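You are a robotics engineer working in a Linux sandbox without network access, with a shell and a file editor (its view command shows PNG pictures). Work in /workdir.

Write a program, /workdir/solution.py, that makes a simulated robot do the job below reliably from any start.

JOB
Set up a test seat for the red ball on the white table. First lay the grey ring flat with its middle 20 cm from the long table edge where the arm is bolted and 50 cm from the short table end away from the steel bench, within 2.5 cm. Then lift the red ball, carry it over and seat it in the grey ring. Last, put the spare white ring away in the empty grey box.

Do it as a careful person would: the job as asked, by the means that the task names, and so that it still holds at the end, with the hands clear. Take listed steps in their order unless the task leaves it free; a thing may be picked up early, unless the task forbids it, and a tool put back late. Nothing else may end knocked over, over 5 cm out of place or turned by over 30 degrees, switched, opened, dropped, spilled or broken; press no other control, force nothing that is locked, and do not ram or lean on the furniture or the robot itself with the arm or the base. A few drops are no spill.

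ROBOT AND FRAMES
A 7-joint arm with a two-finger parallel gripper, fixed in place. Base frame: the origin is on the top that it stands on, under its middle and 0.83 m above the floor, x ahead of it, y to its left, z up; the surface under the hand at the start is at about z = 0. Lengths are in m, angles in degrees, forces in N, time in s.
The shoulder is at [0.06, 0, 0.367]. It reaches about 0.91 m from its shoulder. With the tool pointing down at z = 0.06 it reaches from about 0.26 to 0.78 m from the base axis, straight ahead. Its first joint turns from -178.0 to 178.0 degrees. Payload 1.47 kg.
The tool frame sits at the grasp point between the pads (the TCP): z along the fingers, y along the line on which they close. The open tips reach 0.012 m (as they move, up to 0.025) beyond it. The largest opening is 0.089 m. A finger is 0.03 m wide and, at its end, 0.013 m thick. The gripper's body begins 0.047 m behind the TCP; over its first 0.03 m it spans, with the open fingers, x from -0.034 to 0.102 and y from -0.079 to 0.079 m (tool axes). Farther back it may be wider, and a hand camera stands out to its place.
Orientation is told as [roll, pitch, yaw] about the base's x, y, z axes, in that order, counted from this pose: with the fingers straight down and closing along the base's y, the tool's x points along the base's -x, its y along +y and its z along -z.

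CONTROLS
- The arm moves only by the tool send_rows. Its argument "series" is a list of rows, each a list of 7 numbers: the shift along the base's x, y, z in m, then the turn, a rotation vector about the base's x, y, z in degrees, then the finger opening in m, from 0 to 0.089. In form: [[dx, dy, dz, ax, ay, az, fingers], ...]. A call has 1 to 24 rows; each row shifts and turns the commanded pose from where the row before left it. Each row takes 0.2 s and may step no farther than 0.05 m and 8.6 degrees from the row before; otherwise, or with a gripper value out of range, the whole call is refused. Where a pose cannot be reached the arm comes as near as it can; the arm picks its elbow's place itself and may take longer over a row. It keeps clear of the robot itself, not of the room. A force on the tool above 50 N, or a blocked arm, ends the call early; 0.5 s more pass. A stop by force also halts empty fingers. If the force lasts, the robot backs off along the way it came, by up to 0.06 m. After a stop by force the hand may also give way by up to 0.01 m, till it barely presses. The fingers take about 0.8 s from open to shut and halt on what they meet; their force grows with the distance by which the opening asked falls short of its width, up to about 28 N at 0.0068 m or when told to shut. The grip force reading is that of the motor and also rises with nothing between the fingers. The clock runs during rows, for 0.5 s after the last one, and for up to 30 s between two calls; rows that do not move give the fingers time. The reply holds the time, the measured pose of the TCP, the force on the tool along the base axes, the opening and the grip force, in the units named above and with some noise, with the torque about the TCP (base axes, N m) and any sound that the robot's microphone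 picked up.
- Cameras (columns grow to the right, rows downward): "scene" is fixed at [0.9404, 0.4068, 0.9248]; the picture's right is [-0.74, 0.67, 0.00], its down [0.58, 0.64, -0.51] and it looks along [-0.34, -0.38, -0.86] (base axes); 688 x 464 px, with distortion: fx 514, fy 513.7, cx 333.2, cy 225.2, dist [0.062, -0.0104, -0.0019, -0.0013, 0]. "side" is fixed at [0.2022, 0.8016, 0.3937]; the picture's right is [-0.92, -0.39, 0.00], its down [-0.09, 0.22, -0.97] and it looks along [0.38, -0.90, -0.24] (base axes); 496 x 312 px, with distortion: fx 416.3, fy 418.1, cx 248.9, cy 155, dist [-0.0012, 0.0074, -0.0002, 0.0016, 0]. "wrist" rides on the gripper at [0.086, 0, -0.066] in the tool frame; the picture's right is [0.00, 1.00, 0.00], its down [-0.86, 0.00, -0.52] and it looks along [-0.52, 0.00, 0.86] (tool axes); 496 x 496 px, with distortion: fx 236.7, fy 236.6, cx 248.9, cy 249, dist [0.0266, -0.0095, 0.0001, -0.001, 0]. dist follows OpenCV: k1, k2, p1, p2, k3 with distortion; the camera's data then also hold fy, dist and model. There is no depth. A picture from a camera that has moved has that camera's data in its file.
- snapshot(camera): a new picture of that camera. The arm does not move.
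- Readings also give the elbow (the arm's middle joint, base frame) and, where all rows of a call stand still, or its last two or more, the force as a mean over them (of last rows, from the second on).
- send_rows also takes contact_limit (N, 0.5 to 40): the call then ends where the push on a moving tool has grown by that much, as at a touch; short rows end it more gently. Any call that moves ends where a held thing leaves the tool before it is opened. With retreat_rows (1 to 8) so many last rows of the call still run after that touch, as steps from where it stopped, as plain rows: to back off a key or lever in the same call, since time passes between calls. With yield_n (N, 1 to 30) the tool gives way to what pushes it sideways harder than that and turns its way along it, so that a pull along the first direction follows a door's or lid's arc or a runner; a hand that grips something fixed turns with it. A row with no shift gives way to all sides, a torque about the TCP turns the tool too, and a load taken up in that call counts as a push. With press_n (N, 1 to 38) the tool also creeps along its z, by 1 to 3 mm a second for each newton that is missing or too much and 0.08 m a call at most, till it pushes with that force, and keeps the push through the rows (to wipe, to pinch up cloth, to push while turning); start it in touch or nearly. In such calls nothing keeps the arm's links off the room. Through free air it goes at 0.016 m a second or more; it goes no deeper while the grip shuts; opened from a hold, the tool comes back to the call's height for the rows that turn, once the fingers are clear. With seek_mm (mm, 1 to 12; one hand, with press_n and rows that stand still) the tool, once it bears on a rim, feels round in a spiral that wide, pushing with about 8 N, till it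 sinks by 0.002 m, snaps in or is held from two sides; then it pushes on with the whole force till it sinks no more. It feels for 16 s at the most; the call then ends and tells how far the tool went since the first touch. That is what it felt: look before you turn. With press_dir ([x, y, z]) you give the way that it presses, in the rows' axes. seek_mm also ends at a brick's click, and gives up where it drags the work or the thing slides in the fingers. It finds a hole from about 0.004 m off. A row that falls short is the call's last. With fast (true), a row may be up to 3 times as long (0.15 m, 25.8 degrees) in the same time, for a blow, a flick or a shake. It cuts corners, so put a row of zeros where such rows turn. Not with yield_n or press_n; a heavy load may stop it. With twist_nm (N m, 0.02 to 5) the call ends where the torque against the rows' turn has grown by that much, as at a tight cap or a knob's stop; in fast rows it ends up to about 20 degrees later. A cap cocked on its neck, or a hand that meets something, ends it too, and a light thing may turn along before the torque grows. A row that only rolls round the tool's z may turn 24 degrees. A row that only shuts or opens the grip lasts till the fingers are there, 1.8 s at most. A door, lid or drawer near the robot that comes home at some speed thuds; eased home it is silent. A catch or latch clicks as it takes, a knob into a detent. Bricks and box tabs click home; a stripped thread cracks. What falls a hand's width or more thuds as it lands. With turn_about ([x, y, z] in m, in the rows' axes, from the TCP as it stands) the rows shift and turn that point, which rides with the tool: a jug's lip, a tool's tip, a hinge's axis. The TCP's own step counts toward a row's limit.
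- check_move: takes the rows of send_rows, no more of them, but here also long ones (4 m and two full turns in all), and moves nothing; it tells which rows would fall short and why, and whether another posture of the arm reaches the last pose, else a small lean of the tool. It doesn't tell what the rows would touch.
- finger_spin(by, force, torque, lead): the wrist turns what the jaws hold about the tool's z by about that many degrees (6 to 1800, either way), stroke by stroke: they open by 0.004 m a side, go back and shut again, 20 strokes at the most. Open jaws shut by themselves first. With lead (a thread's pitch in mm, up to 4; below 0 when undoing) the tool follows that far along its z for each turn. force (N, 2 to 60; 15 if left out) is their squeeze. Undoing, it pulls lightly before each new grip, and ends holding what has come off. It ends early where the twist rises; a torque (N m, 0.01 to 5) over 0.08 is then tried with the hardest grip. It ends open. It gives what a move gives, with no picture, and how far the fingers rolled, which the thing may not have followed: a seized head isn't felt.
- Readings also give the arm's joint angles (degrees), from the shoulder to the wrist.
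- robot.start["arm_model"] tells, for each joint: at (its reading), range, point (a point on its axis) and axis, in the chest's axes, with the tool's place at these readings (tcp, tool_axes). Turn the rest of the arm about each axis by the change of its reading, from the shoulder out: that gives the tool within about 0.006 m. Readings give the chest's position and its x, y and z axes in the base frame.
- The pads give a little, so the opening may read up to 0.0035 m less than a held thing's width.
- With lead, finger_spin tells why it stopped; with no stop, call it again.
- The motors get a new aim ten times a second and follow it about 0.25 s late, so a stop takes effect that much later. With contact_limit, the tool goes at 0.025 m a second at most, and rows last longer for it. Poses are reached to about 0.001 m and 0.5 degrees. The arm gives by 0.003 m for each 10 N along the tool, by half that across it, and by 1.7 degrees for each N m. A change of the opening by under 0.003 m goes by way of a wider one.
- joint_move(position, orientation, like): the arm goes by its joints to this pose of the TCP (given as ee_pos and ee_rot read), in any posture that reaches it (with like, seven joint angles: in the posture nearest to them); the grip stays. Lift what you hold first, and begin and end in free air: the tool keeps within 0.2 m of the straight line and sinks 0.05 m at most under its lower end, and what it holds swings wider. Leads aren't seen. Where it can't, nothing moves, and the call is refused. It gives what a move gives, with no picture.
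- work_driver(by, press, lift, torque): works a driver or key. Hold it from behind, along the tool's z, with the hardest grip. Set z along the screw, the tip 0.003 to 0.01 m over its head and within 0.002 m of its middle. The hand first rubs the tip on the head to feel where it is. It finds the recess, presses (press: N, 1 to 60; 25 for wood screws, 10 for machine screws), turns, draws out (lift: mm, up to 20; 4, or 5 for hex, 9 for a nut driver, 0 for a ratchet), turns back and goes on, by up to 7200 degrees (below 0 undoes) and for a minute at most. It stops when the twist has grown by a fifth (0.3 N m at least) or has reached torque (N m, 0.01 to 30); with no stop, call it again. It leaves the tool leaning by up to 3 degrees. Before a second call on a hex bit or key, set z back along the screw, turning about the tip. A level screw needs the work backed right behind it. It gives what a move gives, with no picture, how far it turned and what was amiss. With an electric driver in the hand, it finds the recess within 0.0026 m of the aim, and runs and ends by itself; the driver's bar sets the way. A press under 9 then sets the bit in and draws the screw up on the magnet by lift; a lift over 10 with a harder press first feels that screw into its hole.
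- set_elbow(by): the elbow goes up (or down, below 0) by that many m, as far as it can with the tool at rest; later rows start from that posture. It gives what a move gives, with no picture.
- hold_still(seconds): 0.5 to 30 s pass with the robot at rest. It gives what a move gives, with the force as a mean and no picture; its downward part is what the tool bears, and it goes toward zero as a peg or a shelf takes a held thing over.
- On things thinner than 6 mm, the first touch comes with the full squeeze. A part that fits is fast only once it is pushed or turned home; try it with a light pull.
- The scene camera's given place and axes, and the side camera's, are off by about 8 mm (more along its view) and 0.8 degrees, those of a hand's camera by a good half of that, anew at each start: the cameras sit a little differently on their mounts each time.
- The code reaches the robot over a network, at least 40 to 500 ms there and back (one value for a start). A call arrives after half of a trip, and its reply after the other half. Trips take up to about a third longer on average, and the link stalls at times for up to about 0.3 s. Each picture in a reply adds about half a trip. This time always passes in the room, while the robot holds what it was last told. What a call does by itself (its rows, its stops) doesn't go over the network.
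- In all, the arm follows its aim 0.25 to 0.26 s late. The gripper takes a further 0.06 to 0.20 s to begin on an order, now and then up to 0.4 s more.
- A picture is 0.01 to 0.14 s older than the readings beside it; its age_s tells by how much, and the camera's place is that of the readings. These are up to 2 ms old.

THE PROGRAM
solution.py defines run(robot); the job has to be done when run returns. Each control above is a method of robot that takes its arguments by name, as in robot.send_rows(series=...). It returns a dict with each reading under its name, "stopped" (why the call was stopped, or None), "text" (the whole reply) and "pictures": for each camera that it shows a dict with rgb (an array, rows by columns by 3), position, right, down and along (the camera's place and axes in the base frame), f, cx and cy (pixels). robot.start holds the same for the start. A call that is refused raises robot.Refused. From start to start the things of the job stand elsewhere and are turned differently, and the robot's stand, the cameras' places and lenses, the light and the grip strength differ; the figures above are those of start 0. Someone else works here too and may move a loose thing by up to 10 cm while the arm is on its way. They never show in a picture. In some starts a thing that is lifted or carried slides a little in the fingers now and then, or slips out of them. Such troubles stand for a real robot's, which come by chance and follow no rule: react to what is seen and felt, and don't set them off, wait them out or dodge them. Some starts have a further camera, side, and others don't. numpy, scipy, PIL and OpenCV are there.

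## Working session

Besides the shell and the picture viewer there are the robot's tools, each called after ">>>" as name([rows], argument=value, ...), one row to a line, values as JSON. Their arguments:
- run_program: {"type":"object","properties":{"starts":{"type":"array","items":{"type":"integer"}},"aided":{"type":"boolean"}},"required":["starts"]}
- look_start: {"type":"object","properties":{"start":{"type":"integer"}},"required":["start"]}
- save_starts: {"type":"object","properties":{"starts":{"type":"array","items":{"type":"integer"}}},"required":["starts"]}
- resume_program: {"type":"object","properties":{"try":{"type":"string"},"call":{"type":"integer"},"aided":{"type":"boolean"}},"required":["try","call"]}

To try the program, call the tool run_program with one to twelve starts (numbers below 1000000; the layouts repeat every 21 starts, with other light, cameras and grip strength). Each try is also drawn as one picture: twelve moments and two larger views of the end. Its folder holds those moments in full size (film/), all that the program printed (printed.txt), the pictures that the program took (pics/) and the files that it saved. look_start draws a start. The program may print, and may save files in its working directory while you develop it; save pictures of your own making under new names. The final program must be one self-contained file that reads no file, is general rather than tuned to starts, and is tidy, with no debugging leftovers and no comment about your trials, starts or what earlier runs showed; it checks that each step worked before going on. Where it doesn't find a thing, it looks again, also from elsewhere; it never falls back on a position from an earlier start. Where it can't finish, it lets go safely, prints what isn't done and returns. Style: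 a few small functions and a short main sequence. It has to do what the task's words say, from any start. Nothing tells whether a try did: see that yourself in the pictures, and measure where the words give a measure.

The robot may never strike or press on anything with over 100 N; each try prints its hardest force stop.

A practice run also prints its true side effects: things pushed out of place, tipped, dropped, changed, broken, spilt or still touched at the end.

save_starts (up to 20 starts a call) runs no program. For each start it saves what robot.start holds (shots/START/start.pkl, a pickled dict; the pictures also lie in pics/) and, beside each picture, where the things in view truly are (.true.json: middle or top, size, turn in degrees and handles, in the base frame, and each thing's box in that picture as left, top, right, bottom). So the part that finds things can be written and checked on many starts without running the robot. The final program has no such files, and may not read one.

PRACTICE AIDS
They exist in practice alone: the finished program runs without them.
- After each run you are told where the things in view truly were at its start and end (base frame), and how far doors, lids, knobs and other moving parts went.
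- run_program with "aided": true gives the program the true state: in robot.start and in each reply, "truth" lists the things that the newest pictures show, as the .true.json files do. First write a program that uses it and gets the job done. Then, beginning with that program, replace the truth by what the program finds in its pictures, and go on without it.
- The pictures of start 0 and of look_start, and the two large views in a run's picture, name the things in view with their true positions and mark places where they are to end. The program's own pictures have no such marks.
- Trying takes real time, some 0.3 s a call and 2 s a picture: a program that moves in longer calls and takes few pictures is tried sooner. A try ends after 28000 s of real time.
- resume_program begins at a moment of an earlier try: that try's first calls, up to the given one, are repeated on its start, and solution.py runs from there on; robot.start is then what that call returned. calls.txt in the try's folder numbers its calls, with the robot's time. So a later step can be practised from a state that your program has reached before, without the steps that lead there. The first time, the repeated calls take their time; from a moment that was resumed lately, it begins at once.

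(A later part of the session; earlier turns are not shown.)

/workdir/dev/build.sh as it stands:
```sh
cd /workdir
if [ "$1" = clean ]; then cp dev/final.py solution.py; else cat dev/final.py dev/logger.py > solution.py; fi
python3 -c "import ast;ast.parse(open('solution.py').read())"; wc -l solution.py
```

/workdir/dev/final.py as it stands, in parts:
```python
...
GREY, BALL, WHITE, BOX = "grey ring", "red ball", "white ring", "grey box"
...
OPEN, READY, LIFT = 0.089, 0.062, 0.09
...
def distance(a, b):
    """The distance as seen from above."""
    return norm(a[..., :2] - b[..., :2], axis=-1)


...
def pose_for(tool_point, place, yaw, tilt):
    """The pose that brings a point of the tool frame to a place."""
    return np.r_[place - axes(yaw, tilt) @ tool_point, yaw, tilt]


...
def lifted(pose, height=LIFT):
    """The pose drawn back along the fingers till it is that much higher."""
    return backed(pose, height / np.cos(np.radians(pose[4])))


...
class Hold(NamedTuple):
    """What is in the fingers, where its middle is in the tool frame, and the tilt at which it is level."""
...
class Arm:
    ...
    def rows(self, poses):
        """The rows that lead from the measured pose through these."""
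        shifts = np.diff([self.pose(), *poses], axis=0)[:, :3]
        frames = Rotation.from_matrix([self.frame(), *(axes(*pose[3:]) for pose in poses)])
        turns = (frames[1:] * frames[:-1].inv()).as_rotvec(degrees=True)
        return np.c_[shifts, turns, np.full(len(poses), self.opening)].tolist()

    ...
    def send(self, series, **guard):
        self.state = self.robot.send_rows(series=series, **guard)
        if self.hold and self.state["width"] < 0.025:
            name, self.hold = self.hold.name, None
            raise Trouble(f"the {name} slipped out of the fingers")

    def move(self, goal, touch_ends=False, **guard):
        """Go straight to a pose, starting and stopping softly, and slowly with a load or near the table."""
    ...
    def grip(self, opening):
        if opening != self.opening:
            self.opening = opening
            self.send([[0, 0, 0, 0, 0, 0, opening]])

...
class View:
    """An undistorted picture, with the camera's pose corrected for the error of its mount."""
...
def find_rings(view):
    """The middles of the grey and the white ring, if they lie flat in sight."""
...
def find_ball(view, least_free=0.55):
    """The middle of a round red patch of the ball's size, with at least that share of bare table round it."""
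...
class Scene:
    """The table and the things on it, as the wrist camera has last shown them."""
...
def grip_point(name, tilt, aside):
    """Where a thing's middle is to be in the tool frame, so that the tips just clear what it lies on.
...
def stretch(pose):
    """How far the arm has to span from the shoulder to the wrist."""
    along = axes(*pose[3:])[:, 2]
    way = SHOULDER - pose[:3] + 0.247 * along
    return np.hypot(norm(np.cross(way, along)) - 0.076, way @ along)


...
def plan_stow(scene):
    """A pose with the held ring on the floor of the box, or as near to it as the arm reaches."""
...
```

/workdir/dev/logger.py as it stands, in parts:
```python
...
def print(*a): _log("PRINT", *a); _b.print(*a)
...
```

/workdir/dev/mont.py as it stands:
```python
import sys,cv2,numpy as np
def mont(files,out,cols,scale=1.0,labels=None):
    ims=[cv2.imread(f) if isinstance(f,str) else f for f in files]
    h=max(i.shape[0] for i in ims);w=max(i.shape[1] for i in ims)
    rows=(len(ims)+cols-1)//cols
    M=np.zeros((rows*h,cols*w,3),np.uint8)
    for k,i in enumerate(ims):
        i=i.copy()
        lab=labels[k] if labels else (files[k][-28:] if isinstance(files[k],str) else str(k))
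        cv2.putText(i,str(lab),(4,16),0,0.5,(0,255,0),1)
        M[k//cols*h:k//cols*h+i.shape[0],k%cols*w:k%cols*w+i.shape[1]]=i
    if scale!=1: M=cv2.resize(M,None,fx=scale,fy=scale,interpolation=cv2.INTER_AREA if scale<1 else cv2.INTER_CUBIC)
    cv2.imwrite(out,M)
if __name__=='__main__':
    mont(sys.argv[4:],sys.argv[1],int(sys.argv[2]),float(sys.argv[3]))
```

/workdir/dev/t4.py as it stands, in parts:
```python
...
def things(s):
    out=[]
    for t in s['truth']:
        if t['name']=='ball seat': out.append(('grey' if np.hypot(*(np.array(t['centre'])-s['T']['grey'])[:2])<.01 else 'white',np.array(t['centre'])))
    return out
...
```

View /workdir/dev/m88.png

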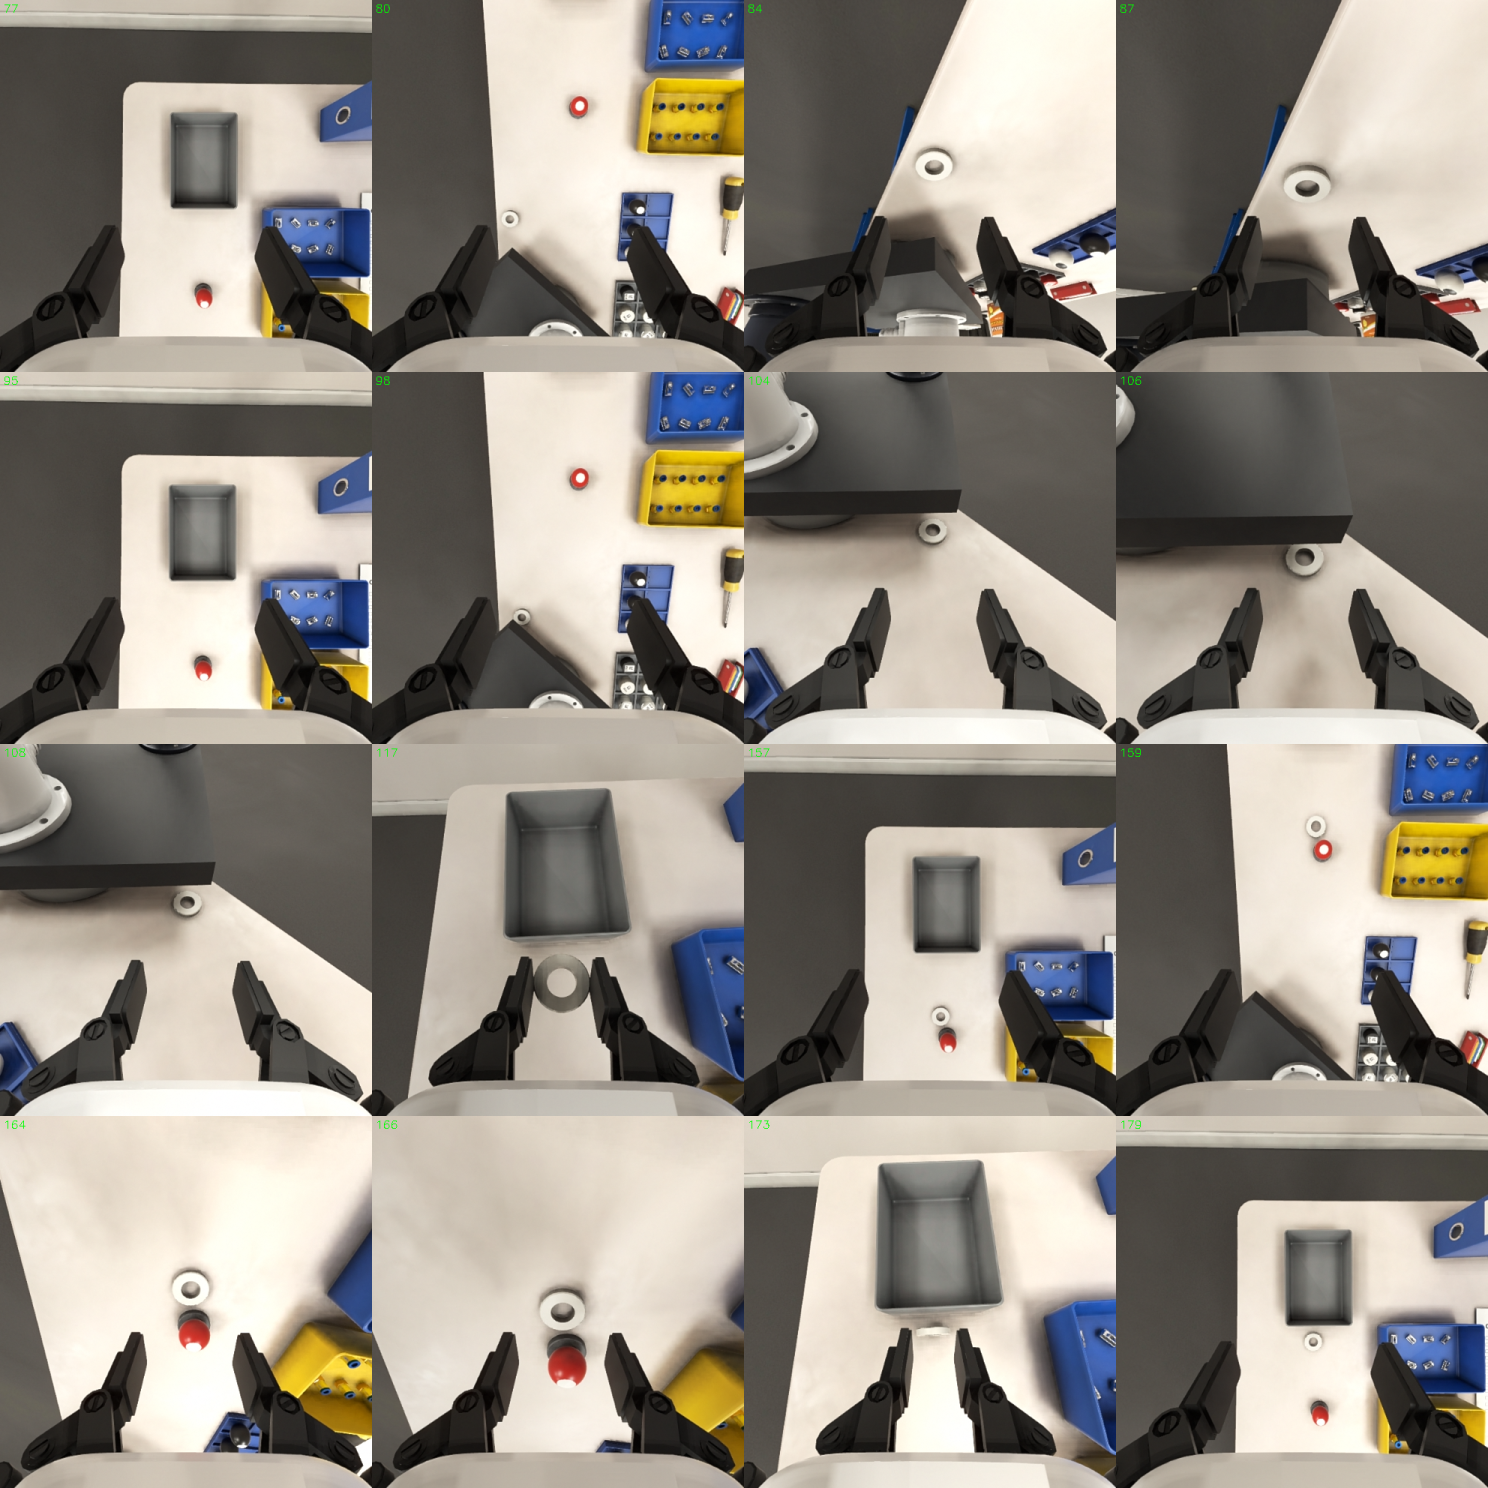

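```bash
cd /workdir && cat > dev/poses.py <<'EOF'
import sys, json, glob, numpy as np, cv2
sys.path.insert(0,'/workdir/dev')
import final as F
np.set_printoptions(suppress=True, precision=3, linewidth=200)
def load(f):
    j=json.load(open(f)); j['rgb']=cv2.imread(f[:-5]+'.png')[...,::-1]; return j
run=sys.argv[1]; lo,hi=int(sys.argv[2]),int(sys.argv[3])
for f in sorted(glob.glob(run+'/pics/*_wrist.json')):
    n=int(f.split('/')[-1][:3])
    if not lo<=n<=hi: continue
    j=load(f); v=F.View(j,np.zeros(6))
    r,d,a=(np.array(j[k]) for k in('right','down','along'))
    x=-0.857*d-0.515*a; z=-0.515*d+0.857*a
    tcp=np.array(j['position'])-0.086*x+0.066*z
    print(n,'tcp',tcp,'yaw %.0f tilt %.0f'%(np.degrees(np.arctan2(r[0],-r[1])),np.degrees(np.arcsin(x[2]))),{k:p[:2] for k,p in (F.find_rings(v)|F.find_ball(v)).items()})
EOF
echo 88; python3 dev/poses.py runs/022_start88 80 200; echo 87; python3 dev/poses.py runs/022_start87 85 120; echo 95; python3 dev/poses.py runs/022_start95 20 70
python3 - <<'EOF'
import sys; sys.path.insert(0,'/workdir/dev')
from mont import mont
fs=[f'/workdir/runs/022_start87/pics/{i:03d}_wrist.png' for i in (89,92,104,111)]+[f'/workdir/runs/022_start95/pics/{i:03d}_wrist.png' for i in (29,31,41,48)]
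mont(fs,'/workdir/dev/m87.png',4,0.7)
EOF
```

```text
88
80 tcp [0.309 0.244 0.328] yaw 45 tilt 20 {'white ring': array([0.153, 0.258]), 'red ball': array([0.448, 0.324])}
84 tcp [0.157 0.28  0.117] yaw 70 tilt -15 {'white ring': array([0.153, 0.256])}
87 tcp [0.153 0.269 0.073] yaw 71 tilt -16 {'white ring': array([0.153, 0.256])}
95 tcp [0.569 0.503 0.319] yaw 45 tilt 31 {'red ball': array([0.448, 0.329])}
98 tcp [0.309 0.244 0.329] yaw 45 tilt 20 {'white ring': array([0.121, 0.19 ]), 'red ball': array([0.448, 0.324])}
104 tcp [0.26  0.185 0.116] yaw 178 tilt 55 {'white ring': array([0.124, 0.192])}
106 tcp [0.196 0.187 0.072] yaw 178 tilt 55 {}
108 tcp [0.26  0.186 0.116] yaw 177 tilt 55 {'white ring': array([0.124, 0.192])}
117 tcp [0.543 0.446 0.133] yaw 42 tilt 45 {}
157 tcp [0.57  0.504 0.319] yaw 45 tilt 31 {'white ring': array([0.473, 0.376]), 'red ball': array([0.448, 0.329])}
159 tcp [0.31  0.244 0.329] yaw 45 tilt 20 {'white ring': array([0.471, 0.369]), 'red ball': array([0.448, 0.324])}
164 tcp [0.471 0.375 0.115] yaw 57 tilt -0 {'white ring': array([0.473, 0.371]), 'red ball': array([0.448, 0.323])}
166 tcp [0.472 0.375 0.071] yaw 57 tilt -0 {'white ring': array([0.474, 0.372]), 'red ball': array([0.448, 0.323])}
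173 tcp [0.543 0.446 0.131] yaw 43 tilt 45 {}
179 tcp [0.569 0.505 0.319] yaw 45 tilt 31 {'white ring': array([0.551, 0.452]), 'red ball': array([0.447, 0.328])}
181 tcp [0.309 0.243 0.328] yaw 45 tilt 20 {'white ring': array([0.549, 0.445]), 'red ball': array([0.448, 0.324])}
186 tcp [0.55  0.454 0.115] yaw 43 tilt -0 {'white ring': array([0.552, 0.45 ]), 'red ball': array([0.446, 0.323])}
188 tcp [0.549 0.454 0.071] yaw 42 tilt -0 {'red ball': array([0.445, 0.323])}
190 tcp [0.551 0.452 0.115] yaw 43 tilt 0 {'white ring': array([0.552, 0.45 ]), 'red ball': array([0.446, 0.324])}
197 tcp [0.543 0.445 0.132] yaw 43 tilt 45 {}
87
85 tcp [ 0.241 -0.312  0.328] yaw -45 tilt 20 {'white ring': array([ 0.093, -0.201]), 'red ball': array([ 0.288, -0.423])}
89 tcp [ 0.098 -0.224  0.117] yaw -80 tilt -15 {'white ring': array([ 0.093, -0.205])}
92 tcp [ 0.096 -0.211  0.073] yaw -80 tilt -15 {'white ring': array([ 0.093, -0.203])}
101 tcp [ 0.501 -0.574  0.319] yaw -45 tilt 31 {'red ball': array([ 0.28 , -0.414])}
104 tcp [ 0.242 -0.311  0.329] yaw -45 tilt 20 {'white ring': array([ 0.071, -0.146]), 'red ball': array([ 0.288, -0.423])}
108 tcp [ 0.079 -0.215  0.117] yaw -85 tilt -35 {'white ring': array([ 0.073, -0.154])}
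111 tcp [ 0.077 -0.184  0.073] yaw -85 tilt -35 {'white ring': array([ 0.072, -0.153])}
119 tcp [ 0.402 -0.535  0.133] yaw -57 tilt 45 {}
95
21 tcp [ 0.543 -0.535  0.318] yaw -45 tilt 31 {'white ring': array([ 0.49 , -0.387]), 'grey ring': array([ 0.387, -0.437])}
24 tcp [ 0.28  -0.275  0.33 ] yaw -45 tilt 20 {'white ring': array([ 0.486, -0.384]), 'grey ring': array([ 0.383, -0.432]), 'red ball': array([ 0.258, -0.166])}
29 tcp [ 0.382 -0.432  0.115] yaw -53 tilt -0 {'white ring': array([ 0.485, -0.389]), 'grey ring': array([ 0.386, -0.437]), 'red ball': array([ 0.261, -0.172])}
31 tcp [ 0.382 -0.433  0.069] yaw -53 tilt -0 {'grey ring': array([ 0.386, -0.438]), 'white ring': array([ 0.485, -0.39 ])}
38 tcp [ 0.542 -0.535  0.319] yaw -45 tilt 31 {'white ring': array([ 0.49 , -0.387]), 'grey ring': array([ 0.357, -0.486])}
41 tcp [ 0.28  -0.274  0.329] yaw -45 tilt 20 {'white ring': array([ 0.486, -0.384]), 'grey ring': array([ 0.354, -0.481]), 'red ball': array([ 0.258, -0.166])}
46 tcp [ 0.353 -0.486  0.115] yaw 46 tilt 0 {'grey ring': array([ 0.353, -0.482])}
48 tcp [ 0.354 -0.484  0.071] yaw 46 tilt -0 {'grey ring': array([ 0.354, -0.481])}
57 tcp [ 0.329 -0.378  0.115] yaw -85 tilt -0 {'white ring': array([ 0.483, -0.388]), 'red ball': array([ 0.258, -0.173])}
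63 tcp [ 0.329 -0.38   0.114] yaw -84 tilt -0 {'white ring': array([ 0.483, -0.388]), 'grey ring': array([ 0.33 , -0.382]), 'red ball': array([ 0.258, -0.174])}
68 tcp [ 0.541 -0.536  0.319] yaw -45 tilt 31 {'white ring': array([ 0.49 , -0.387]), 'grey ring': array([ 0.334, -0.38 ])}
```

View /workdir/dev/m87.png

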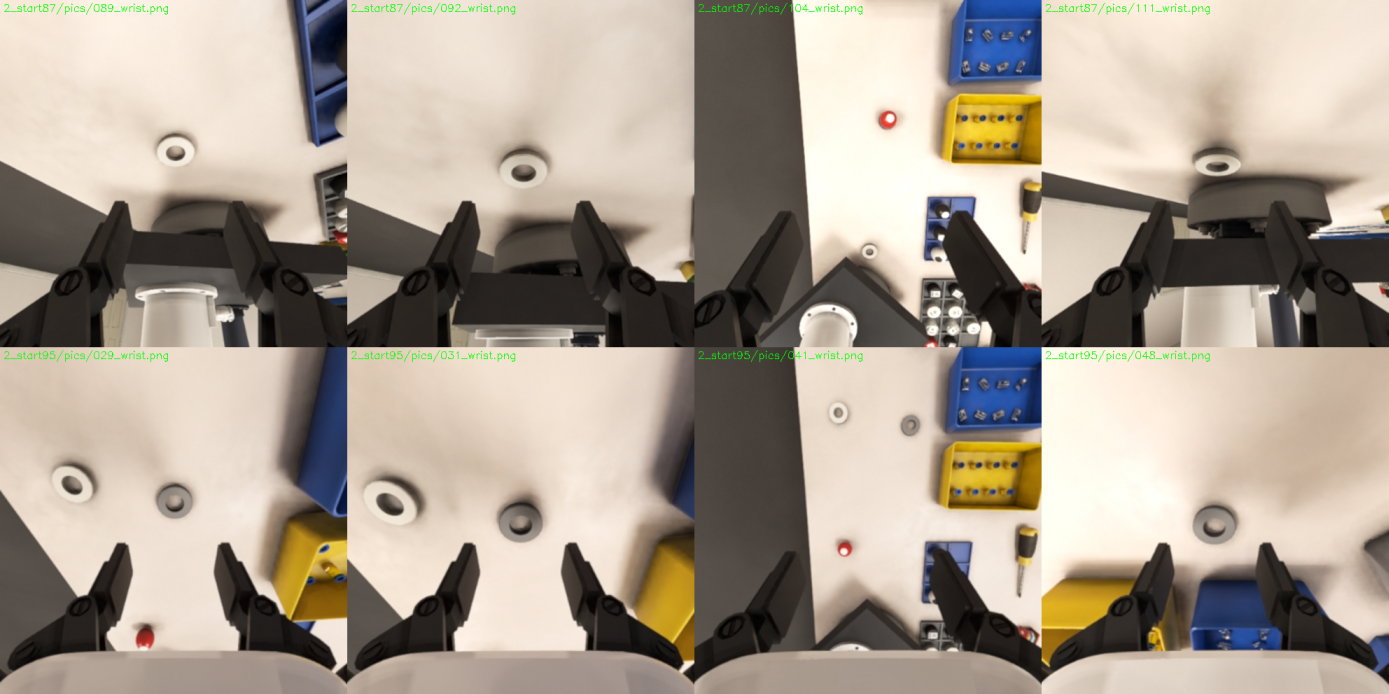

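```bash
cd /workdir && cp solution.py dev/final_v1_clean.py && for f in runs/0{0,1,2}*/log.txt; do awk -v f=$f '/^CHOOSE_POSE (white|grey) ring/{p=$0} /^GRIP 0.0 /{ if (p ~ / -[0-9]+\. +\]/) print f, p, $3; p=""}' $f; done | cut -c1-170 | tail -40
cat dev/final.py - > solution.py <<'EOF'


def run(robot):
    np.set_printoptions(suppress=True, precision=4)
    arm = Arm(robot); arm.opening = READY
    def tell(tag):
        r = robot.snapshot(camera="wrist")
        print(tag, r["clock"], arm.pose(), "w", r["width"], "F", r["force"], [(t.get("middle")) for t in r["truth"] if "seat" in t["name"] and t.get("middle")])
        return r
    r = tell("before")
    rings = [np.array(t["middle"]) for t in r["truth"] if "seat" in t["name"] and t.get("middle")]
    place = min(rings, key=lambda p: distance(p, arm.pose()))
    pose = pose_for(grip_point(WHITE, -15, 0), place, arm.pose()[3], -15)
    print("pose", pose)
    arm.move(pose, contact_limit=4); tell("down")
    arm.grip(0.0); tell("shut")
    arm.move(lifted(pose)); tell("up")
EOF
sed -n 70,76p runs/022_start87/calls.txt; sed -n 64,70p runs/022_start87/calls.txt
```

```text
runs/008_start42/log.txt CHOOSE_POSE white ring [  0.2751   0.008    0.028    2.1219 -15.    ] stretch 0.221 room 0.076 cpu 0.3 w0.0418
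runs/008_start42/log.txt CHOOSE_POSE white ring [  0.2821   0.0086   0.0272   2.2135 -10.    ] stretch 0.208 room 0.077 cpu 0.3 w0.0408
runs/009_start45/log.txt CHOOSE_POSE white ring [  0.0972  -0.1966   0.028  -79.2957 -15.    ] stretch 0.207 room 0.029 cpu 0.2 w0.0419
runs/009_start46/log.txt CHOOSE_POSE white ring [  0.153    0.2586   0.028   70.2123 -15.    ] stretch 0.277 room 0.024 cpu 0.2 w0.041
runs/009_start49/log.txt CHOOSE_POSE white ring [  0.2662   0.018    0.028    4.9971 -15.    ] stretch 0.213 room 0.095 cpu 0.2 w0.0418
runs/009_start50/log.txt CHOOSE_POSE white ring [  0.2057  -0.0405   0.0291 -15.5245 -25.    ] stretch 0.204 room 0.050 cpu 0.1 w0.0409
runs/009_start51/log.txt CHOOSE_POSE white ring [  0.2187  -0.0905   0.0287 -29.6808 -20.    ] stretch 0.212 room 0.048 cpu 0.2 w0.0417
runs/009_start54/log.txt CHOOSE_POSE white ring [ 0.2931  0.1276  0.0262 28.6984 -5.    ] stretch 0.229 room 0.103 cpu 0.3 w0.0
runs/009_start54/log.txt CHOOSE_POSE white ring [  0.201    0.1066   0.0291  37.0849 -25.    ] stretch 0.228 room 0.021 cpu 0.2 w0.0416
runs/010_start56/log.txt CHOOSE_POSE white ring [  0.2256  -0.04     0.0291  16.3024 -25.    ] stretch 0.213 room 0.035 cpu 0.3 w0.0413
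runs/010_start59/log.txt CHOOSE_POSE white ring [  0.2757   0.0101   0.028    2.6927 -15.    ] stretch 0.222 room 0.105 cpu 0.4 w0.0417
runs/010_start67/log.txt CHOOSE_POSE white ring [  0.1502   0.2583   0.028   70.7576 -15.    ] stretch 0.276 room 0.023 cpu 0.5 w0.0409
runs/010_start72/log.txt CHOOSE_POSE white ring [  0.2214  -0.092    0.0287 -29.6967 -20.    ] stretch 0.214 room 0.051 cpu 0.4 w0.0417
runs/012_start17/log.txt CHOOSE_POSE white ring [  0.2757   0.012    0.028    3.1806 -15.    ] stretch 0.222 room 0.105 cpu 0.1 w0.0416
runs/015_start17/log.txt CHOOSE_POSE white ring [  0.2761   0.0118   0.028    3.1168 -15.    ] stretch 0.222 room 0.105 cpu 0.2 w0.042
runs/017_start0/log.txt CHOOSE_POSE white ring [  0.2729   0.008    0.028    2.1485 -15.    ] stretch 0.219 room 0.061 cpu 0.2 w0.0415
runs/017_start14/log.txt CHOOSE_POSE white ring [  0.2273  -0.0358   0.0291   2.854  -25.    ] stretch 0.220 room 0.031 cpu 0.4 w0.0408
runs/017_start17/log.txt CHOOSE_POSE white ring [  0.2758   0.0118   0.028    3.1403 -15.    ] stretch 0.222 room 0.054 cpu 0.2 w0.0415
runs/017_start9/log.txt CHOOSE_POSE white ring [  0.2201  -0.092    0.0287 -29.8819 -20.    ] stretch 0.213 room 0.025 cpu 0.3 w0.0416
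runs/018_start1/log.txt CHOOSE_POSE white ring [  0.5844   0.1377   0.0291  59.6634 -25.    ] stretch 0.556 room 0.071 cpu 0.0 w0.0
runs/018_start19/log.txt CHOOSE_POSE white ring [  0.3933  -0.4414   0.0292  21.5049 -35.    ] stretch 0.546 room 0.027 cpu 0.1 w0.0422
runs/018_start19/log.txt CHOOSE_POSE white ring [  0.1284  -0.1498   0.0292 -79.9742 -35.    ] stretch 0.258 room 0.015 cpu 0.6 w0.0414
runs/018_start19/log.txt CHOOSE_POSE white ring [  0.3145  -0.2529   0.0293  14.7644 -30.    ] stretch 0.376 room 0.092 cpu 0.0 w0.0417
runs/018_start19/log.txt CHOOSE_POSE white ring [  0.1506  -0.1349   0.0293   2.9594 -30.    ] stretch 0.203 room 0.010 cpu 0.5 w0.0411
runs/018_start6/log.txt CHOOSE_POSE white ring [  0.291    0.2839   0.0292  65.6413 -35.    ] stretch 0.451 room 0.023 cpu 0.1 w0.0397
runs/020_start14/log.txt CHOOSE_POSE white ring [  0.2274  -0.0355   0.0284   2.9933 -25.    ] stretch 0.220 room 0.031 cpu 0.4 w0.0407
runs/020_start15/log.txt CHOOSE_POSE white ring [  0.1766   0.193    0.0277  13.6035 -15.    ] stretch 0.217 room 0.018 cpu 0.6 w0.0417
runs/020_start7/log.txt CHOOSE_POSE white ring [  0.2672   0.0161   0.0277   4.4392 -15.    ] stretch 0.214 room 0.026 cpu 0.3 w0.0419
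runs/020_start8/log.txt CHOOSE_POSE white ring [  0.2057  -0.0381   0.0284 -14.6464 -25.    ] stretch 0.204 room 0.051 cpu 0.3 w0.0403
runs/020_start8/log.txt CHOOSE_POSE white ring [  0.4126  -0.5829   0.0261 -13.7919  -5.    ] stretch 0.627 room 0.007 cpu 1.7 w0.0418
runs/021_start75/log.txt CHOOSE_POSE white ring [ 0.2937  0.1267  0.0261 28.4598 -5.    ] stretch 0.229 room 0.104 cpu 0.2 w0.041
runs/021_start77/log.txt CHOOSE_POSE white ring [  0.226   -0.036    0.0284  17.6961 -25.    ] stretch 0.213 room 0.038 cpu 0.4 w0.0414
runs/021_start80/log.txt CHOOSE_POSE white ring [  0.2743   0.0086   0.0277   2.2975 -15.    ] stretch 0.220 room 0.104 cpu 0.2 w0.0418
runs/021_start84/log.txt CHOOSE_POSE white ring [  0.2742   0.0098   0.0277   2.608  -15.    ] stretch 0.220 room 0.070 cpu 0.2 w0.0414
70 145.3 s send_rows
71 145.5 s snapshot
72 148.6 s send_rows
73 148.8 s snapshot
74 151.8 s send_rows
75 153.4 s send_rows
76 155.2 s send_rows
64 131.0 s joint_move
65 131.2 s snapshot
66 138.6 s send_rows
67 138.8 s snapshot
68 141.4 s send_rows
69 142.3 s check_move
70 145.3 s send_rows
```

>>> resume_program(try="022_start88", call=69, aided=true)

```text
start 88: the program crashed; ended at 134 s after 1 calls; force stops 0; side effects: none; picture: runs/023_start88/film.png
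truly, at the start (base frame, m): ball seat middle [0.332, 0.376, 0.004], turned 157.0 degrees; front strip of the white table top [0.24, 0.212, 0.0], turned -135.0 degrees; test ball middle [0.25, 0.087, 0.019], turned 66.0 degrees; grey ball seat top [0.332, 0.376, 0.005], turned 157.0 degrees; ball seat middle [0.153, 0.259, 0.004], turned -30.0 degrees; spare box top [0.66, 0.55, 0.004], turned 136.0 degrees; test ball middle [0.396, 0.071, 0.023], turned -135.0 degrees; test ball middle [0.354, 0.028, 0.023], turned -135.0 degrees; hose fitting middle [0.53, 0.163, 0.016], turned -112.0 degrees; hose fitting middle [0.559, 0.134, 0.016], turned -66.0 degrees; hose fitting middle [0.587, 0.106, 0.016], turned -20.0 degrees; ball tray middle [0.375, 0.007, 0.005], turned -135.0 degrees; parts box middle [0.594, 0.142, 0.03], turned -136.0 degrees; test ball middle [0.311, -0.014, 0.023], turned -135.0 degrees; hose fitting middle [0.615, 0.078, 0.016], turned 26.0 degrees; hose fitting middle [0.573, 0.205, 0.016], turned -135.0 degrees
truly, at the end (base frame, m): ball seat middle [0.45, 0.328, 0.004], turned 143.0 degrees; front strip of the white table top [0.24, 0.212, 0.0], turned -135.0 degrees; test ball middle [0.45, 0.328, 0.024], turned 96.0 degrees; grey ball seat top [0.45, 0.328, 0.005], turned 143.0 degrees; ball seat middle [0.153, 0.259, 0.004], turned -30.0 degrees; spare box top [0.66, 0.55, 0.004], turned 136.0 degrees; test ball middle [0.354, 0.028, 0.023], turned -135.0 degrees; test ball middle [0.396, 0.071, 0.023], turned -135.0 degrees; test ball middle [0.311, -0.014, 0.023], turned -135.0 degrees; ball tray middle [0.375, 0.007, 0.005], turned -135.0 degrees; puck middle [0.226, -0.099, 0.014], turned -135.0 degrees; hose fitting middle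 [0.53, 0.163, 0.016], turned -112.0 degrees; puck middle [0.184, -0.141, 0.014], turned -98.0 degrees; hose fitting middle [0.573, 0.205, 0.016], turned -135.0 degrees; hose fitting middle [0.559, 0.134, 0.016], turned -66.0 degrees; puck middle [0.269, -0.141, 0.014], turned 13.0 degrees
Traceback (most recent call last):
  File "solution.py", line 785, in run
    r = tell("before")
  File "solution.py", line 783, in tell
    print(tag, r["clock"], arm.pose(), "w", r["width"], "F", r["force"], [(t.get("middle")) for t in r["truth"] if "seat" in t["name"] and t.get("middle")])
               ~^^^^^^^^^
KeyError: 'clock'
```

```bash
cd /workdir && cat > dev/diag.py <<'EOF'


def run(robot):
    np.set_printoptions(suppress=True, precision=4)
    arm = Arm(robot)
    arm.opening = READY
    arm.send([[0, 0, 0, 0, 0, 0, READY]])
    def rings(r):
        return [np.array(t["middle"]) for t in r["truth"] if "seat" in t.get("name", "") and t.get("middle") is not None]
    def tell(tag):
        r = robot.snapshot(camera="wrist")
        s = arm.state
        print(tag, s["clock"], arm.pose(), "w", s["width"], "F", s["force"], rings(r))
        return r
    r = tell("before")
    place = min(rings(r), key=lambda p: distance(p, arm.pose()))
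    pose = pose_for(grip_point(WHITE, -15, 0), place, arm.pose()[3], -15)
    print("pose", pose)
    arm.move(pose, contact_limit=4); tell("down")
    arm.grip(0.0); tell("shut")
    arm.move(lifted(pose)); tell("up")
EOF
cat dev/final.py dev/diag.py > solution.py; python3 -c "
import json,glob
f=sorted(glob.glob('/workdir/shots/*/pics/*wrist.true.json'))[0]; print(json.dumps(json.load(open(f)))[:500])"
```

```text
{"time_s": 0.0, "things": [{"name": "ball seat", "centre": [0.721, 0.076, 0.004], "size": [0.042, 0.042, 0.008], "yaw": 2.0, "tilt": 0, "foot_top_z": [0.0, 0.008], "box": [337, 289, 358, 307]}, {"name": "front strip of the white table", "top": [0.37, 0.03, 0.0], "size": [1.32, 0.25], "yaw": 180.0}, {"name": "test ball", "centre": [0.42, 0.1, 0.019], "size": [0.038, 0.038, 0.038], "yaw": -18.0, "tilt": 0, "foot_top_z": [0.0, 0.038], "box": [398, 131, 431, 161]}, {"name": "grey ball seat", "top": 
```

>>> resume_program(try="022_start88", call=69, aided=true)

```text
start 88: the program crashed; ended at 135 s after 2 calls; force stops 0; side effects: none; picture: runs/024_start88/film.png
truly, at the start (base frame, m): ball seat middle [0.332, 0.376, 0.004], turned 157.0 degrees; front strip of the white table top [0.24, 0.212, 0.0], turned -135.0 degrees; test ball middle [0.25, 0.087, 0.019], turned 66.0 degrees; grey ball seat top [0.332, 0.376, 0.005], turned 157.0 degrees; ball seat middle [0.153, 0.259, 0.004], turned -30.0 degrees; spare box top [0.66, 0.55, 0.004], turned 136.0 degrees; test ball middle [0.396, 0.071, 0.023], turned -135.0 degrees; test ball middle [0.354, 0.028, 0.023], turned -135.0 degrees; hose fitting middle [0.53, 0.163, 0.016], turned -112.0 degrees; hose fitting middle [0.559, 0.134, 0.016], turned -66.0 degrees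; hose fitting middle [0.587, 0.106, 0.016], turned -20.0 degrees; ball tray middle [0.375, 0.007, 0.005], turned -135.0 degrees; parts box middle [0.594, 0.142, 0.03], turned -136.0 degrees; test ball middle [0.311, -0.014, 0.023], turned -135.0 degrees; hose fitting middle [0.615, 0.078, 0.016], turned 26.0 degrees; hose fitting middle [0.573, 0.205, 0.016], turned -135.0 degrees
truly, at the end (base frame, m): ball seat middle [0.45, 0.328, 0.004], turned 143.0 degrees; front strip of the white table top [0.24, 0.212, 0.0], turned -135.0 degrees; test ball middle [0.45, 0.328, 0.024], turned 96.0 degrees; grey ball seat top [0.45, 0.328, 0.005], turned 143.0 degrees; ball seat middle [0.153, 0.259, 0.004], turned -30.0 degrees; spare box top [0.66, 0.55, 0.004], turned 136.0 degrees; test ball middle [0.354, 0.028, 0.023], turned -135.0 degrees; test ball middle [0.396, 0.071, 0.023], turned -135.0 degrees; test ball middle [0.311, -0.014, 0.023], turned -135.0 degrees; ball tray middle [0.375, 0.007, 0.005], turned -135.0 degrees; puck middle [0.226, -0.099, 0.014], turned -135.0 degrees; hose fitting middle [0.53, 0.163, 0.016], turned -112.0 degrees; puck middle [0.184, -0.141, 0.014], turned -98.0 degrees; hose fitting middle [0.573, 0.205, 0.016], turned -135.0 degrees; hose fitting middle [0.559, 0.134, 0.016], turned -66.0 degrees; puck middle [0.269, -0.141, 0.014], turned 13.0 degrees
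before 134.7 [  0.1549   0.2686   0.0737  70.8469 -15.4   ] w 0.0621 F [0.2, 1.1, -0.5] []
Traceback (most recent call last):
  File "solution.py", line 791, in run
    place = min(rings(r), key=lambda p: distance(p, arm.pose()))
ValueError: min() iterable argument is empty
```

```bash
cd /workdir && sed -i 's/"middle"/"centre"/g' dev/diag.py && cat dev/final.py dev/diag.py > solution.py
```

```text
(no output)
```

>>> resume_program(try="022_start88", call=69, aided=true)

```text
start 88: the program ran to its end; ended at 143 s after 8 calls; force stops 0; side effects: none; picture: runs/025_start88/film.png
truly, at the start (base frame, m): ball seat middle [0.332, 0.376, 0.004], turned 157.0 degrees; front strip of the white table top [0.24, 0.212, 0.0], turned -135.0 degrees; test ball middle [0.25, 0.087, 0.019], turned 66.0 degrees; grey ball seat top [0.332, 0.376, 0.005], turned 157.0 degrees; ball seat middle [0.153, 0.259, 0.004], turned -30.0 degrees; spare box top [0.66, 0.55, 0.004], turned 136.0 degrees; test ball middle [0.396, 0.071, 0.023], turned -135.0 degrees; test ball middle [0.354, 0.028, 0.023], turned -135.0 degrees; hose fitting middle [0.53, 0.163, 0.016], turned -112.0 degrees; hose fitting middle [0.559, 0.134, 0.016], turned -66.0 degrees; hose fitting middle [0.587, 0.106, 0.016], turned -20.0 degrees; ball tray middle [0.375, 0.007, 0.005], turned -135.0 degrees; parts box middle [0.594, 0.142, 0.03], turned -136.0 degrees; test ball middle [0.311, -0.014, 0.023], turned -135.0 degrees; hose fitting middle [0.615, 0.078, 0.016], turned 26.0 degrees; hose fitting middle [0.573, 0.205, 0.016], turned -135.0 degrees
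truly, at the end (base frame, m): ball seat middle [0.45, 0.328, 0.004], turned 143.0 degrees; front strip of the white table top [0.24, 0.212, 0.0], turned -135.0 degrees; test ball middle [0.45, 0.328, 0.024], turned 96.0 degrees; grey ball seat top [0.45, 0.328, 0.005], turned 143.0 degrees; ball seat middle [0.121, 0.19, 0.004], turned -32.0 degrees; spare box top [0.66, 0.55, 0.004], turned 136.0 degrees; test ball middle [0.396, 0.071, 0.023], turned -135.0 degrees; test ball middle [0.354, 0.028, 0.023], turned -135.0 degrees; test ball middle [0.311, -0.014, 0.023], turned -135.0 degrees; ball tray middle [0.375, 0.007, 0.005], turned -135.0 degrees; puck middle [0.226, -0.099, 0.014], turned -135.0 degrees; hose fitting middle [0.53, 0.163, 0.016], turned -112.0 degrees; puck middle [0.184, -0.141, 0.014], turned -98.0 degrees; hose fitting middle [0.559, 0.134, 0.016], turned -66.0 degrees; puck middle [0.269, -0.141, 0.014], turned 13.0 degrees
before 134.7 [  0.1549   0.2686   0.0737  70.8469 -15.4   ] w 0.0621 F [0.2, 1.1, -0.5] [array([0.45 , 0.328, 0.004]), array([0.153, 0.259, 0.004])]
pose [  0.1525   0.2577   0.0277  70.8469 -15.    ]
down 137.6 [  0.1526   0.2581   0.0272  70.8    -15.    ] w 0.0621 F [0.2, 0.8, 0.3] [array([0.45 , 0.328, 0.004]), array([0.121, 0.19 , 0.004])]
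shut 139.7 [  0.1526   0.2579   0.0278  70.8    -15.    ] w 0.0001 F [-0.7, 0.1, -0.3] [array([0.45 , 0.328, 0.004]), array([0.121, 0.19 , 0.004])]
up 142.3 [  0.1605   0.2813   0.1173  70.8    -14.9   ] w 0.0001 F [-0.2, -0.2, -0.3] [array([0.45 , 0.328, 0.004]), array([0.121, 0.19 , 0.004])]
```

>>> resume_program(try="022_start87", call=73, aided=true)

```text
start 87: the program ran to its end; ended at 156 s after 8 calls; force stops 0; side effects: none; picture: runs/026_start87/film.png
truly, at the start (base frame, m): ball seat middle [0.375, -0.394, 0.004], turned 71.0 degrees; front strip of the white table top [0.177, -0.205, 0.0], turned 135.0 degrees; test ball middle [0.137, -0.27, 0.019], turned -67.0 degrees; grey ball seat top [0.375, -0.394, 0.005], turned 71.0 degrees; ball seat middle [0.096, -0.199, 0.004], turned 43.0 degrees; spare box top [0.486, -0.66, 0.004], turned -43.0 degrees; cross screwdriver middle [-0.148, -0.502, 0.015], turned 141.0 degrees; test ball middle [0.035, -0.361, 0.023], turned 135.0 degrees; test ball middle [-0.007, -0.318, 0.023], turned 135.0 degrees; ball tray middle [-0.028, -0.339, 0.005], turned 135.0 degrees; test ball middle [-0.049, -0.276, 0.023], turned 135.0 degrees; hose fitting middle [0.042, -0.58, 0.016], turned -64.0 degrees; hose fitting middle [0.071, -0.552, 0.016], turned -110.0 degrees; hose fitting middle [0.099, -0.523, 0.016], turned -156.0 degrees; parts box middle [0.106, -0.559, 0.03], turned 134.0 degrees; hose fitting middle [0.127, -0.495, 0.016], turned 158.0 degrees
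truly, at the end (base frame, m): ball seat middle [0.288, -0.417, 0.004], turned 63.0 degrees; front strip of the white table top [0.177, -0.205, 0.0], turned 135.0 degrees; test ball middle [0.288, -0.417, 0.024], turned -54.0 degrees; grey ball seat top [0.288, -0.417, 0.005], turned 63.0 degrees; ball seat middle [0.076, -0.146, 0.004], turned 48.0 degrees; spare box top [0.486, -0.66, 0.004], turned -43.0 degrees; test ball middle [-0.007, -0.318, 0.023], turned 135.0 degrees; test ball middle [0.035, -0.361, 0.023], turned 135.0 degrees; test ball middle [-0.049, -0.276, 0.023], turned 135.0 degrees; ball tray middle [-0.028, -0.339, 0.005], turned 135.0 degrees; puck middle [-0.134, -0.191, 0.014], turned 135.0 degrees; hose fitting middle [0.127, -0.495, 0.016], turned 158.0 degrees; puck middle [-0.177, -0.233, 0.014], turned -77.0 degrees; puck middle [-0.177, -0.148, 0.014], turned 172.0 degrees; hose fitting middle [0.099, -0.523, 0.016], turned -156.0 degrees; puck middle [-0.219, -0.191, 0.014], turned -40.0 degrees
before 147.3 [  0.097   -0.2095   0.0725 -80.     -15.3   ] w 0.0619 F [-0.9, -0.5, 0.0] [array([ 0.288, -0.417,  0.004]), array([ 0.096, -0.199,  0.004])]
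pose [  0.0958  -0.1976   0.0277 -80.     -15.    ]
down 150.4 [  0.0962  -0.1979   0.0277 -79.9776 -15.    ] w 0.0619 F [0.0, -0.5, 0.6] [array([ 0.288, -0.417,  0.004]), array([ 0.076, -0.146,  0.004])]
shut 152.5 [  0.0962  -0.1977   0.0278 -79.9771 -14.9   ] w 0.0 F [0.3, -0.1, 1.0] [array([ 0.288, -0.417,  0.004]), array([ 0.076, -0.146,  0.004])]
up 155.3 [  0.0991  -0.2211   0.1166 -80.     -14.6   ] w 0.0 F [-0.4, -0.1, -0.1] [array([ 0.288, -0.417,  0.004]), array([ 0.076, -0.146,  0.004])]
```

```bash
cd /workdir && cat > dev/diag2.py <<'EOF'


def run(robot):
    np.set_printoptions(suppress=True, precision=3, linewidth=200)
    arm = Arm(robot); arm.opening = 0.0
    arm.send([[0, 0, 0, 0, 0, 0, 0.0]])
    print("pose", arm.pose(), "J", arm.state["joint angles"], "elbow", arm.state["elbow"], "w", arm.state["width"])
    print([ (j["range"]) for j in robot.start["arm_model"]["joints"]] if "arm_model" in robot.start and "joints" in robot.start["arm_model"] else "no model")
    scene = Scene(arm); scene.clutter = np.zeros((0, 3)); scene.things[BOX] = np.array([0.66, 0.55, 0.06, 46.0])
    for turn in (46.0, 136.0):
        scene.things[BOX][3] = turn
        arm.hold = Hold(WHITE, grip_point(WHITE, 55, 0), 55.0)
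        seen = []
        def reaches(*poses):
            text = robot.check_move(series=arm.rows(poses))
            if len(seen) < 2: print(poses[-1], stretch(poses[-1]), text)
            seen.append(1)
            return "would fall short" not in text
        arm.reaches = reaches
        try: print(turn, "plan", plan_stow(scene), len(seen))
        except Trouble as t: print(turn, t, len(seen))
EOF
cat dev/final.py dev/diag2.py > solution.py
```

```text
(no output)
```

>>> resume_program(try="022_start88", call=94, aided=true)

```text
start 88: the program ran to its end; ended at 211 s after 61 calls; force stops 0; side effects: none; picture: runs/027_start88/film.png
truly, at the start (base frame, m): ball seat middle [0.332, 0.376, 0.004], turned 157.0 degrees; front strip of the white table top [0.24, 0.212, 0.0], turned -135.0 degrees; test ball middle [0.25, 0.087, 0.019], turned 66.0 degrees; grey ball seat top [0.332, 0.376, 0.005], turned 157.0 degrees; ball seat middle [0.153, 0.259, 0.004], turned -30.0 degrees; spare box top [0.66, 0.55, 0.004], turned 136.0 degrees; test ball middle [0.396, 0.071, 0.023], turned -135.0 degrees; test ball middle [0.354, 0.028, 0.023], turned -135.0 degrees; hose fitting middle [0.53, 0.163, 0.016], turned -112.0 degrees; hose fitting middle [0.559, 0.134, 0.016], turned -66.0 degrees; hose fitting middle [0.587, 0.106, 0.016], turned -20.0 degrees; ball tray middle [0.375, 0.007, 0.005], turned -135.0 degrees; parts box middle [0.594, 0.142, 0.03], turned -136.0 degrees; test ball middle [0.311, -0.014, 0.023], turned -135.0 degrees; hose fitting middle [0.615, 0.078, 0.016], turned 26.0 degrees; hose fitting middle [0.573, 0.205, 0.016], turned -135.0 degrees
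truly, at the end (base frame, m): ball seat middle [0.45, 0.328, 0.004], turned 143.0 degrees; front strip of the white table top [0.24, 0.212, 0.0], turned -135.0 degrees; test ball middle [0.45, 0.328, 0.024], turned 97.0 degrees; grey ball seat top [0.45, 0.328, 0.005], turned 143.0 degrees; ball seat middle [0.472, 0.372, 0.004], turned 9.0 degrees; spare box top [0.66, 0.55, 0.004], turned 136.0 degrees; slot nut middle [0.65, 0.283, 0.008], turned -112.0 degrees; hose fitting middle [0.53, 0.163, 0.016], turned -112.0 degrees; slot nut middle [0.679, 0.255, 0.008], turned -66.0 degrees; hose fitting middle [0.559, 0.134, 0.016], turned -66.0 degrees; parts box middle [0.66, 0.55, 0.03], turned 136.0 degrees; parts box middle [0.594, 0.142, 0.03], turned -136.0 degrees; slot nut middle [0.721, 0.297, 0.008], turned -89.0 degrees; parts box middle [0.714, 0.262, 0.03], turned -134.0 degrees; slot nut middle [0.707, 0.226, 0.008], turned -20.0 degrees; hose fitting middle [0.587, 0.106, 0.016], turned -20.0 degrees
int 1 at its end (1 is at the shoulder); short by 0.03 m and 8.0 degrees; another posture of the arm reaches the last pose)', 'would fall short': 'row 1, 2 (row 1: joint 1 at its end (1 is at the shoulder); short by 0.03 m and 8.0 degrees; another posture of the arm reaches the last pose)', 'truth': [{'name': 'ball seat', 'centre': [0.45, 0.328, 0.004], 'size': [0.042, 0.042, 0.008], 'yaw': 143.0, 'tilt': 0, 'foot_top_z': [0.0, 0.008]}, {'name': 'front strip of the white table', 'top': [0.24, 0.212, 0.0], 'size': [1.32, 0.25], 'yaw': -135.0}, {'name': 'test ball', 'centre': [0.45, 0.328, 0.024], 'size': [0.038, 0.038, 0.038], 'yaw': 97.0, 'tilt': 13, 'foot_top_z': [-0.001, 0.048]}, {'name': 'grey ball seat', 'top': [0.45, 0.328, 0.005], 'size': [0.042, 0.042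], 'yaw': 143.0}, {'name': 'ball seat', 'centre': [0.472, 0.372, 0.004], 'size': [0.042, 0.042, 0.008], 'yaw': 9.0, 'tilt': 0, 'foot_top_z': [0.0, 0.008]}, {'name': 'spare box', 'top': [0.66, 0.55, 0.004], 'size': [0.126, 0.186], 'yaw': 136.0}, {'name': 'hose fitting', 'centre': [0.573, 0.205, 0.016], 'size': [0.017, 0.017, 0.023], 'yaw': -135.0, 'tilt': 0, 'foot_top_z': [0.004, 0.027]}, {'name': 'slot nut', 'centre': [0.65, 0.283, 0.008], 'size': [0.022, 0.014, 0.008], 'yaw': -112.0, 'tilt': 0, 'foot_top_z': [0.004, 0.012]}, {'name': 'hose fitting', 'centre': [0.53, 0.163, 0.016], 'size': [0.017, 0.017, 0.023], 'yaw': -112.0, 'tilt': 0, 'foot_top_z': [0.004, 0.027]}, {'name': 'hose fitting', 'centre': [0.601, 0.177, 0.016], 'size': [0.017, 0.017, 0.023], 'yaw': -89.0, 'tilt': 0, 'foot_top_z': [0.004, 0.027]}, {'name': 'slot nut', 'centre': [0.679, 0.255, 0.008], 'size': [0.022, 0.014, 0.008], 'yaw': -66.0, 'tilt': 0, 'foot_top_z': [0.004, 0.012]}, {'name': 'hose fitting', 'centre': [0.559, 0.134, 0.016], 'size': [0.017, 0.017, 0.023], 'yaw': -66.0, 'tilt': 0, 'foot_top_z': [0.004, 0.027]}, {'name': 'parts box', 'centre': [0.66, 0.55, 0.03], 'size': [0.14, 0.2, 0.06], 'yaw': 136.0, 'tilt': 0, 'foot_top_z': [0.0, 0.06]}, {'name': 'parts box', 'centre': [0.594, 0.142, 0.03], 'size': [0.14, 0.2, 0.06], 'yaw': -136.0, 'tilt': 0, 'foot_top_z': [0.0, 0.06]}, {'name': 'slot nut', 'centre': [0.721, 0.297, 0.008], 'size': [0.022, 0.014, 0.008], 'yaw': -89.0, 'tilt': 0, 'foot_top_z': [0.004, 0.012]}, {'name': 'parts box', 'centre': [0.714, 0.262, 0.03], 'size': [0.14, 0.2, 0.06], 'yaw': -134.0, 'tilt': 0, 'foot_top_z': [0.0, 0.06]}], 'pictures': {}}
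136.0 there is no clear way for the hand with the white ring 30
```

```bash
cd /workdir && cut -c1-420 runs/027_start88/printed.txt; python3 - <<'EOF'
import pickle,glob
s=pickle.load(open(sorted(glob.glob('/workdir/shots/*/start.pkl'))[0],'rb'))
m=s['arm_model']; print({k:(v if k!='joints' else [(j['at'],j['range']) for j in v]) for k,v in m.items()})
EOF
```

```text
pose [ 0.466  0.375  0.128 74.408 47.   ] J [146.5, -68.0, -116.3, 124.0, -159.7, 20.3, 64.5] elbow [0.3214, -0.1154, 0.4572] w 0.0003
no model
[ 0.658  0.548  0.038 42.51  30.   ] 0.6400968239374465 {'stopped': None, 'text': 'would fall short: row 1, 2 (row 1: joint 1 at its end (1 is at the shoulder); short by 0.017 m and 4.0 degrees; another posture of the arm reaches the last pose)', 'would fall short': 'row 1, 2 (row 1: joint 1 at its end (1 is at the shoulder); short by 0.017 m and 4.0 degrees; another posture of the arm reaches the last pose)', 'truth
[ 0.663  0.554  0.037 42.553 35.   ] 0.6379337276122989 {'stopped': None, 'text': 'would fall short: row 1, 2 (row 1: joint 1 at its end (1 is at the shoulder); short by 0.005 m and 1.0 degrees; another posture of the arm reaches the last pose)', 'would fall short': 'row 1, 2 (row 1: joint 1 at its end (1 is at the shoulder); short by 0.005 m and 1.0 degrees; another posture of the arm reaches the last pose)', 'truth
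46.0 there is no clear way for the hand with the white ring 30
[ 0.628  0.516  0.038 42.282 15.   ] 0.6398403515393 {'stopped': None, 'text': 'would fall short: row 1, 2 (row 1: joint 1 at its end (1 is at the shoulder); short by 0.033 m and 10.0 degrees; another posture of the arm reaches the last pose)', 'would fall short': 'row 1, 2 (row 1: joint 1 at its end (1 is at the shoulder); short by 0.033 m and 10.0 degrees; another posture of the arm reaches the last pose)', 'truth'
[ 0.64   0.529  0.038 42.377 20.   ] 0.6413161505758787 {'stopped': None, 'text': 'would fall short: row 1, 2 (row 1: joint 1 at its end (1 is at the shoulder); short by 0.03 m and 8.0 degrees; another posture of the arm reaches the last pose)', 'would fall short': 'row 1, 2 (row 1: joint 1 at its end (1 is at the shoulder); short by 0.03 m and 8.0 degrees; another posture of the arm reaches the last pose)', 'truth':
136.0 there is no clear way for the hand with the white ring 30
{'at': [-59.83, -13.51, 38.63, 128.39, 9.44, 62.6, 153.66], 'range': [[-175.0, 175.0], [-116.0, 118.0], [-175.0, 175.0], [-3.0, 181.0], [-175.0, 175.0], [-95.0, 178.0], [-175.0, 175.0]], 'point': [[0.06, 0.0, 0.0], [0.06, 0.0, 0.0], [0.0256, 0.0592, 0.2849], [0.074, 0.0412, 0.2945], [0.3835, -0.0981, 0.2046], [0.3835, -0.0981, 0.2046], [0.4515, -0.1319, 0.1075]], 'axis': [[0.0, 0.0, 1.0], [0.8646, 0.5025, 0.0], [-0.1174, 0.202, 0.9723], [0.3704, 0.9173, -0.1459], [0.7952, -0.3943, -0.4607], [0.4441, 0.896, -0.0003], [-0.0007, 0.0, -1.0]], 'slides': [False, False, False, False, False, False, False], 'tcp': [0.4514, -0.1319, -0.0423], 'tool_axes': [[-1.0, 0.0005, 0.0007], [0.0005, 1.0, 0.0], [-0.0007, 0.0, -1.0]]}
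```

```bash
cd /workdir && sh dev/build.sh clean && md5sum solution.py && cmp solution.py runs/022_start85/solution.py && echo same-as-tried
```

```text
775 solution.py
dcdce833b14b8cabb38e920051c0f188  solution.py
same-as-tried
```

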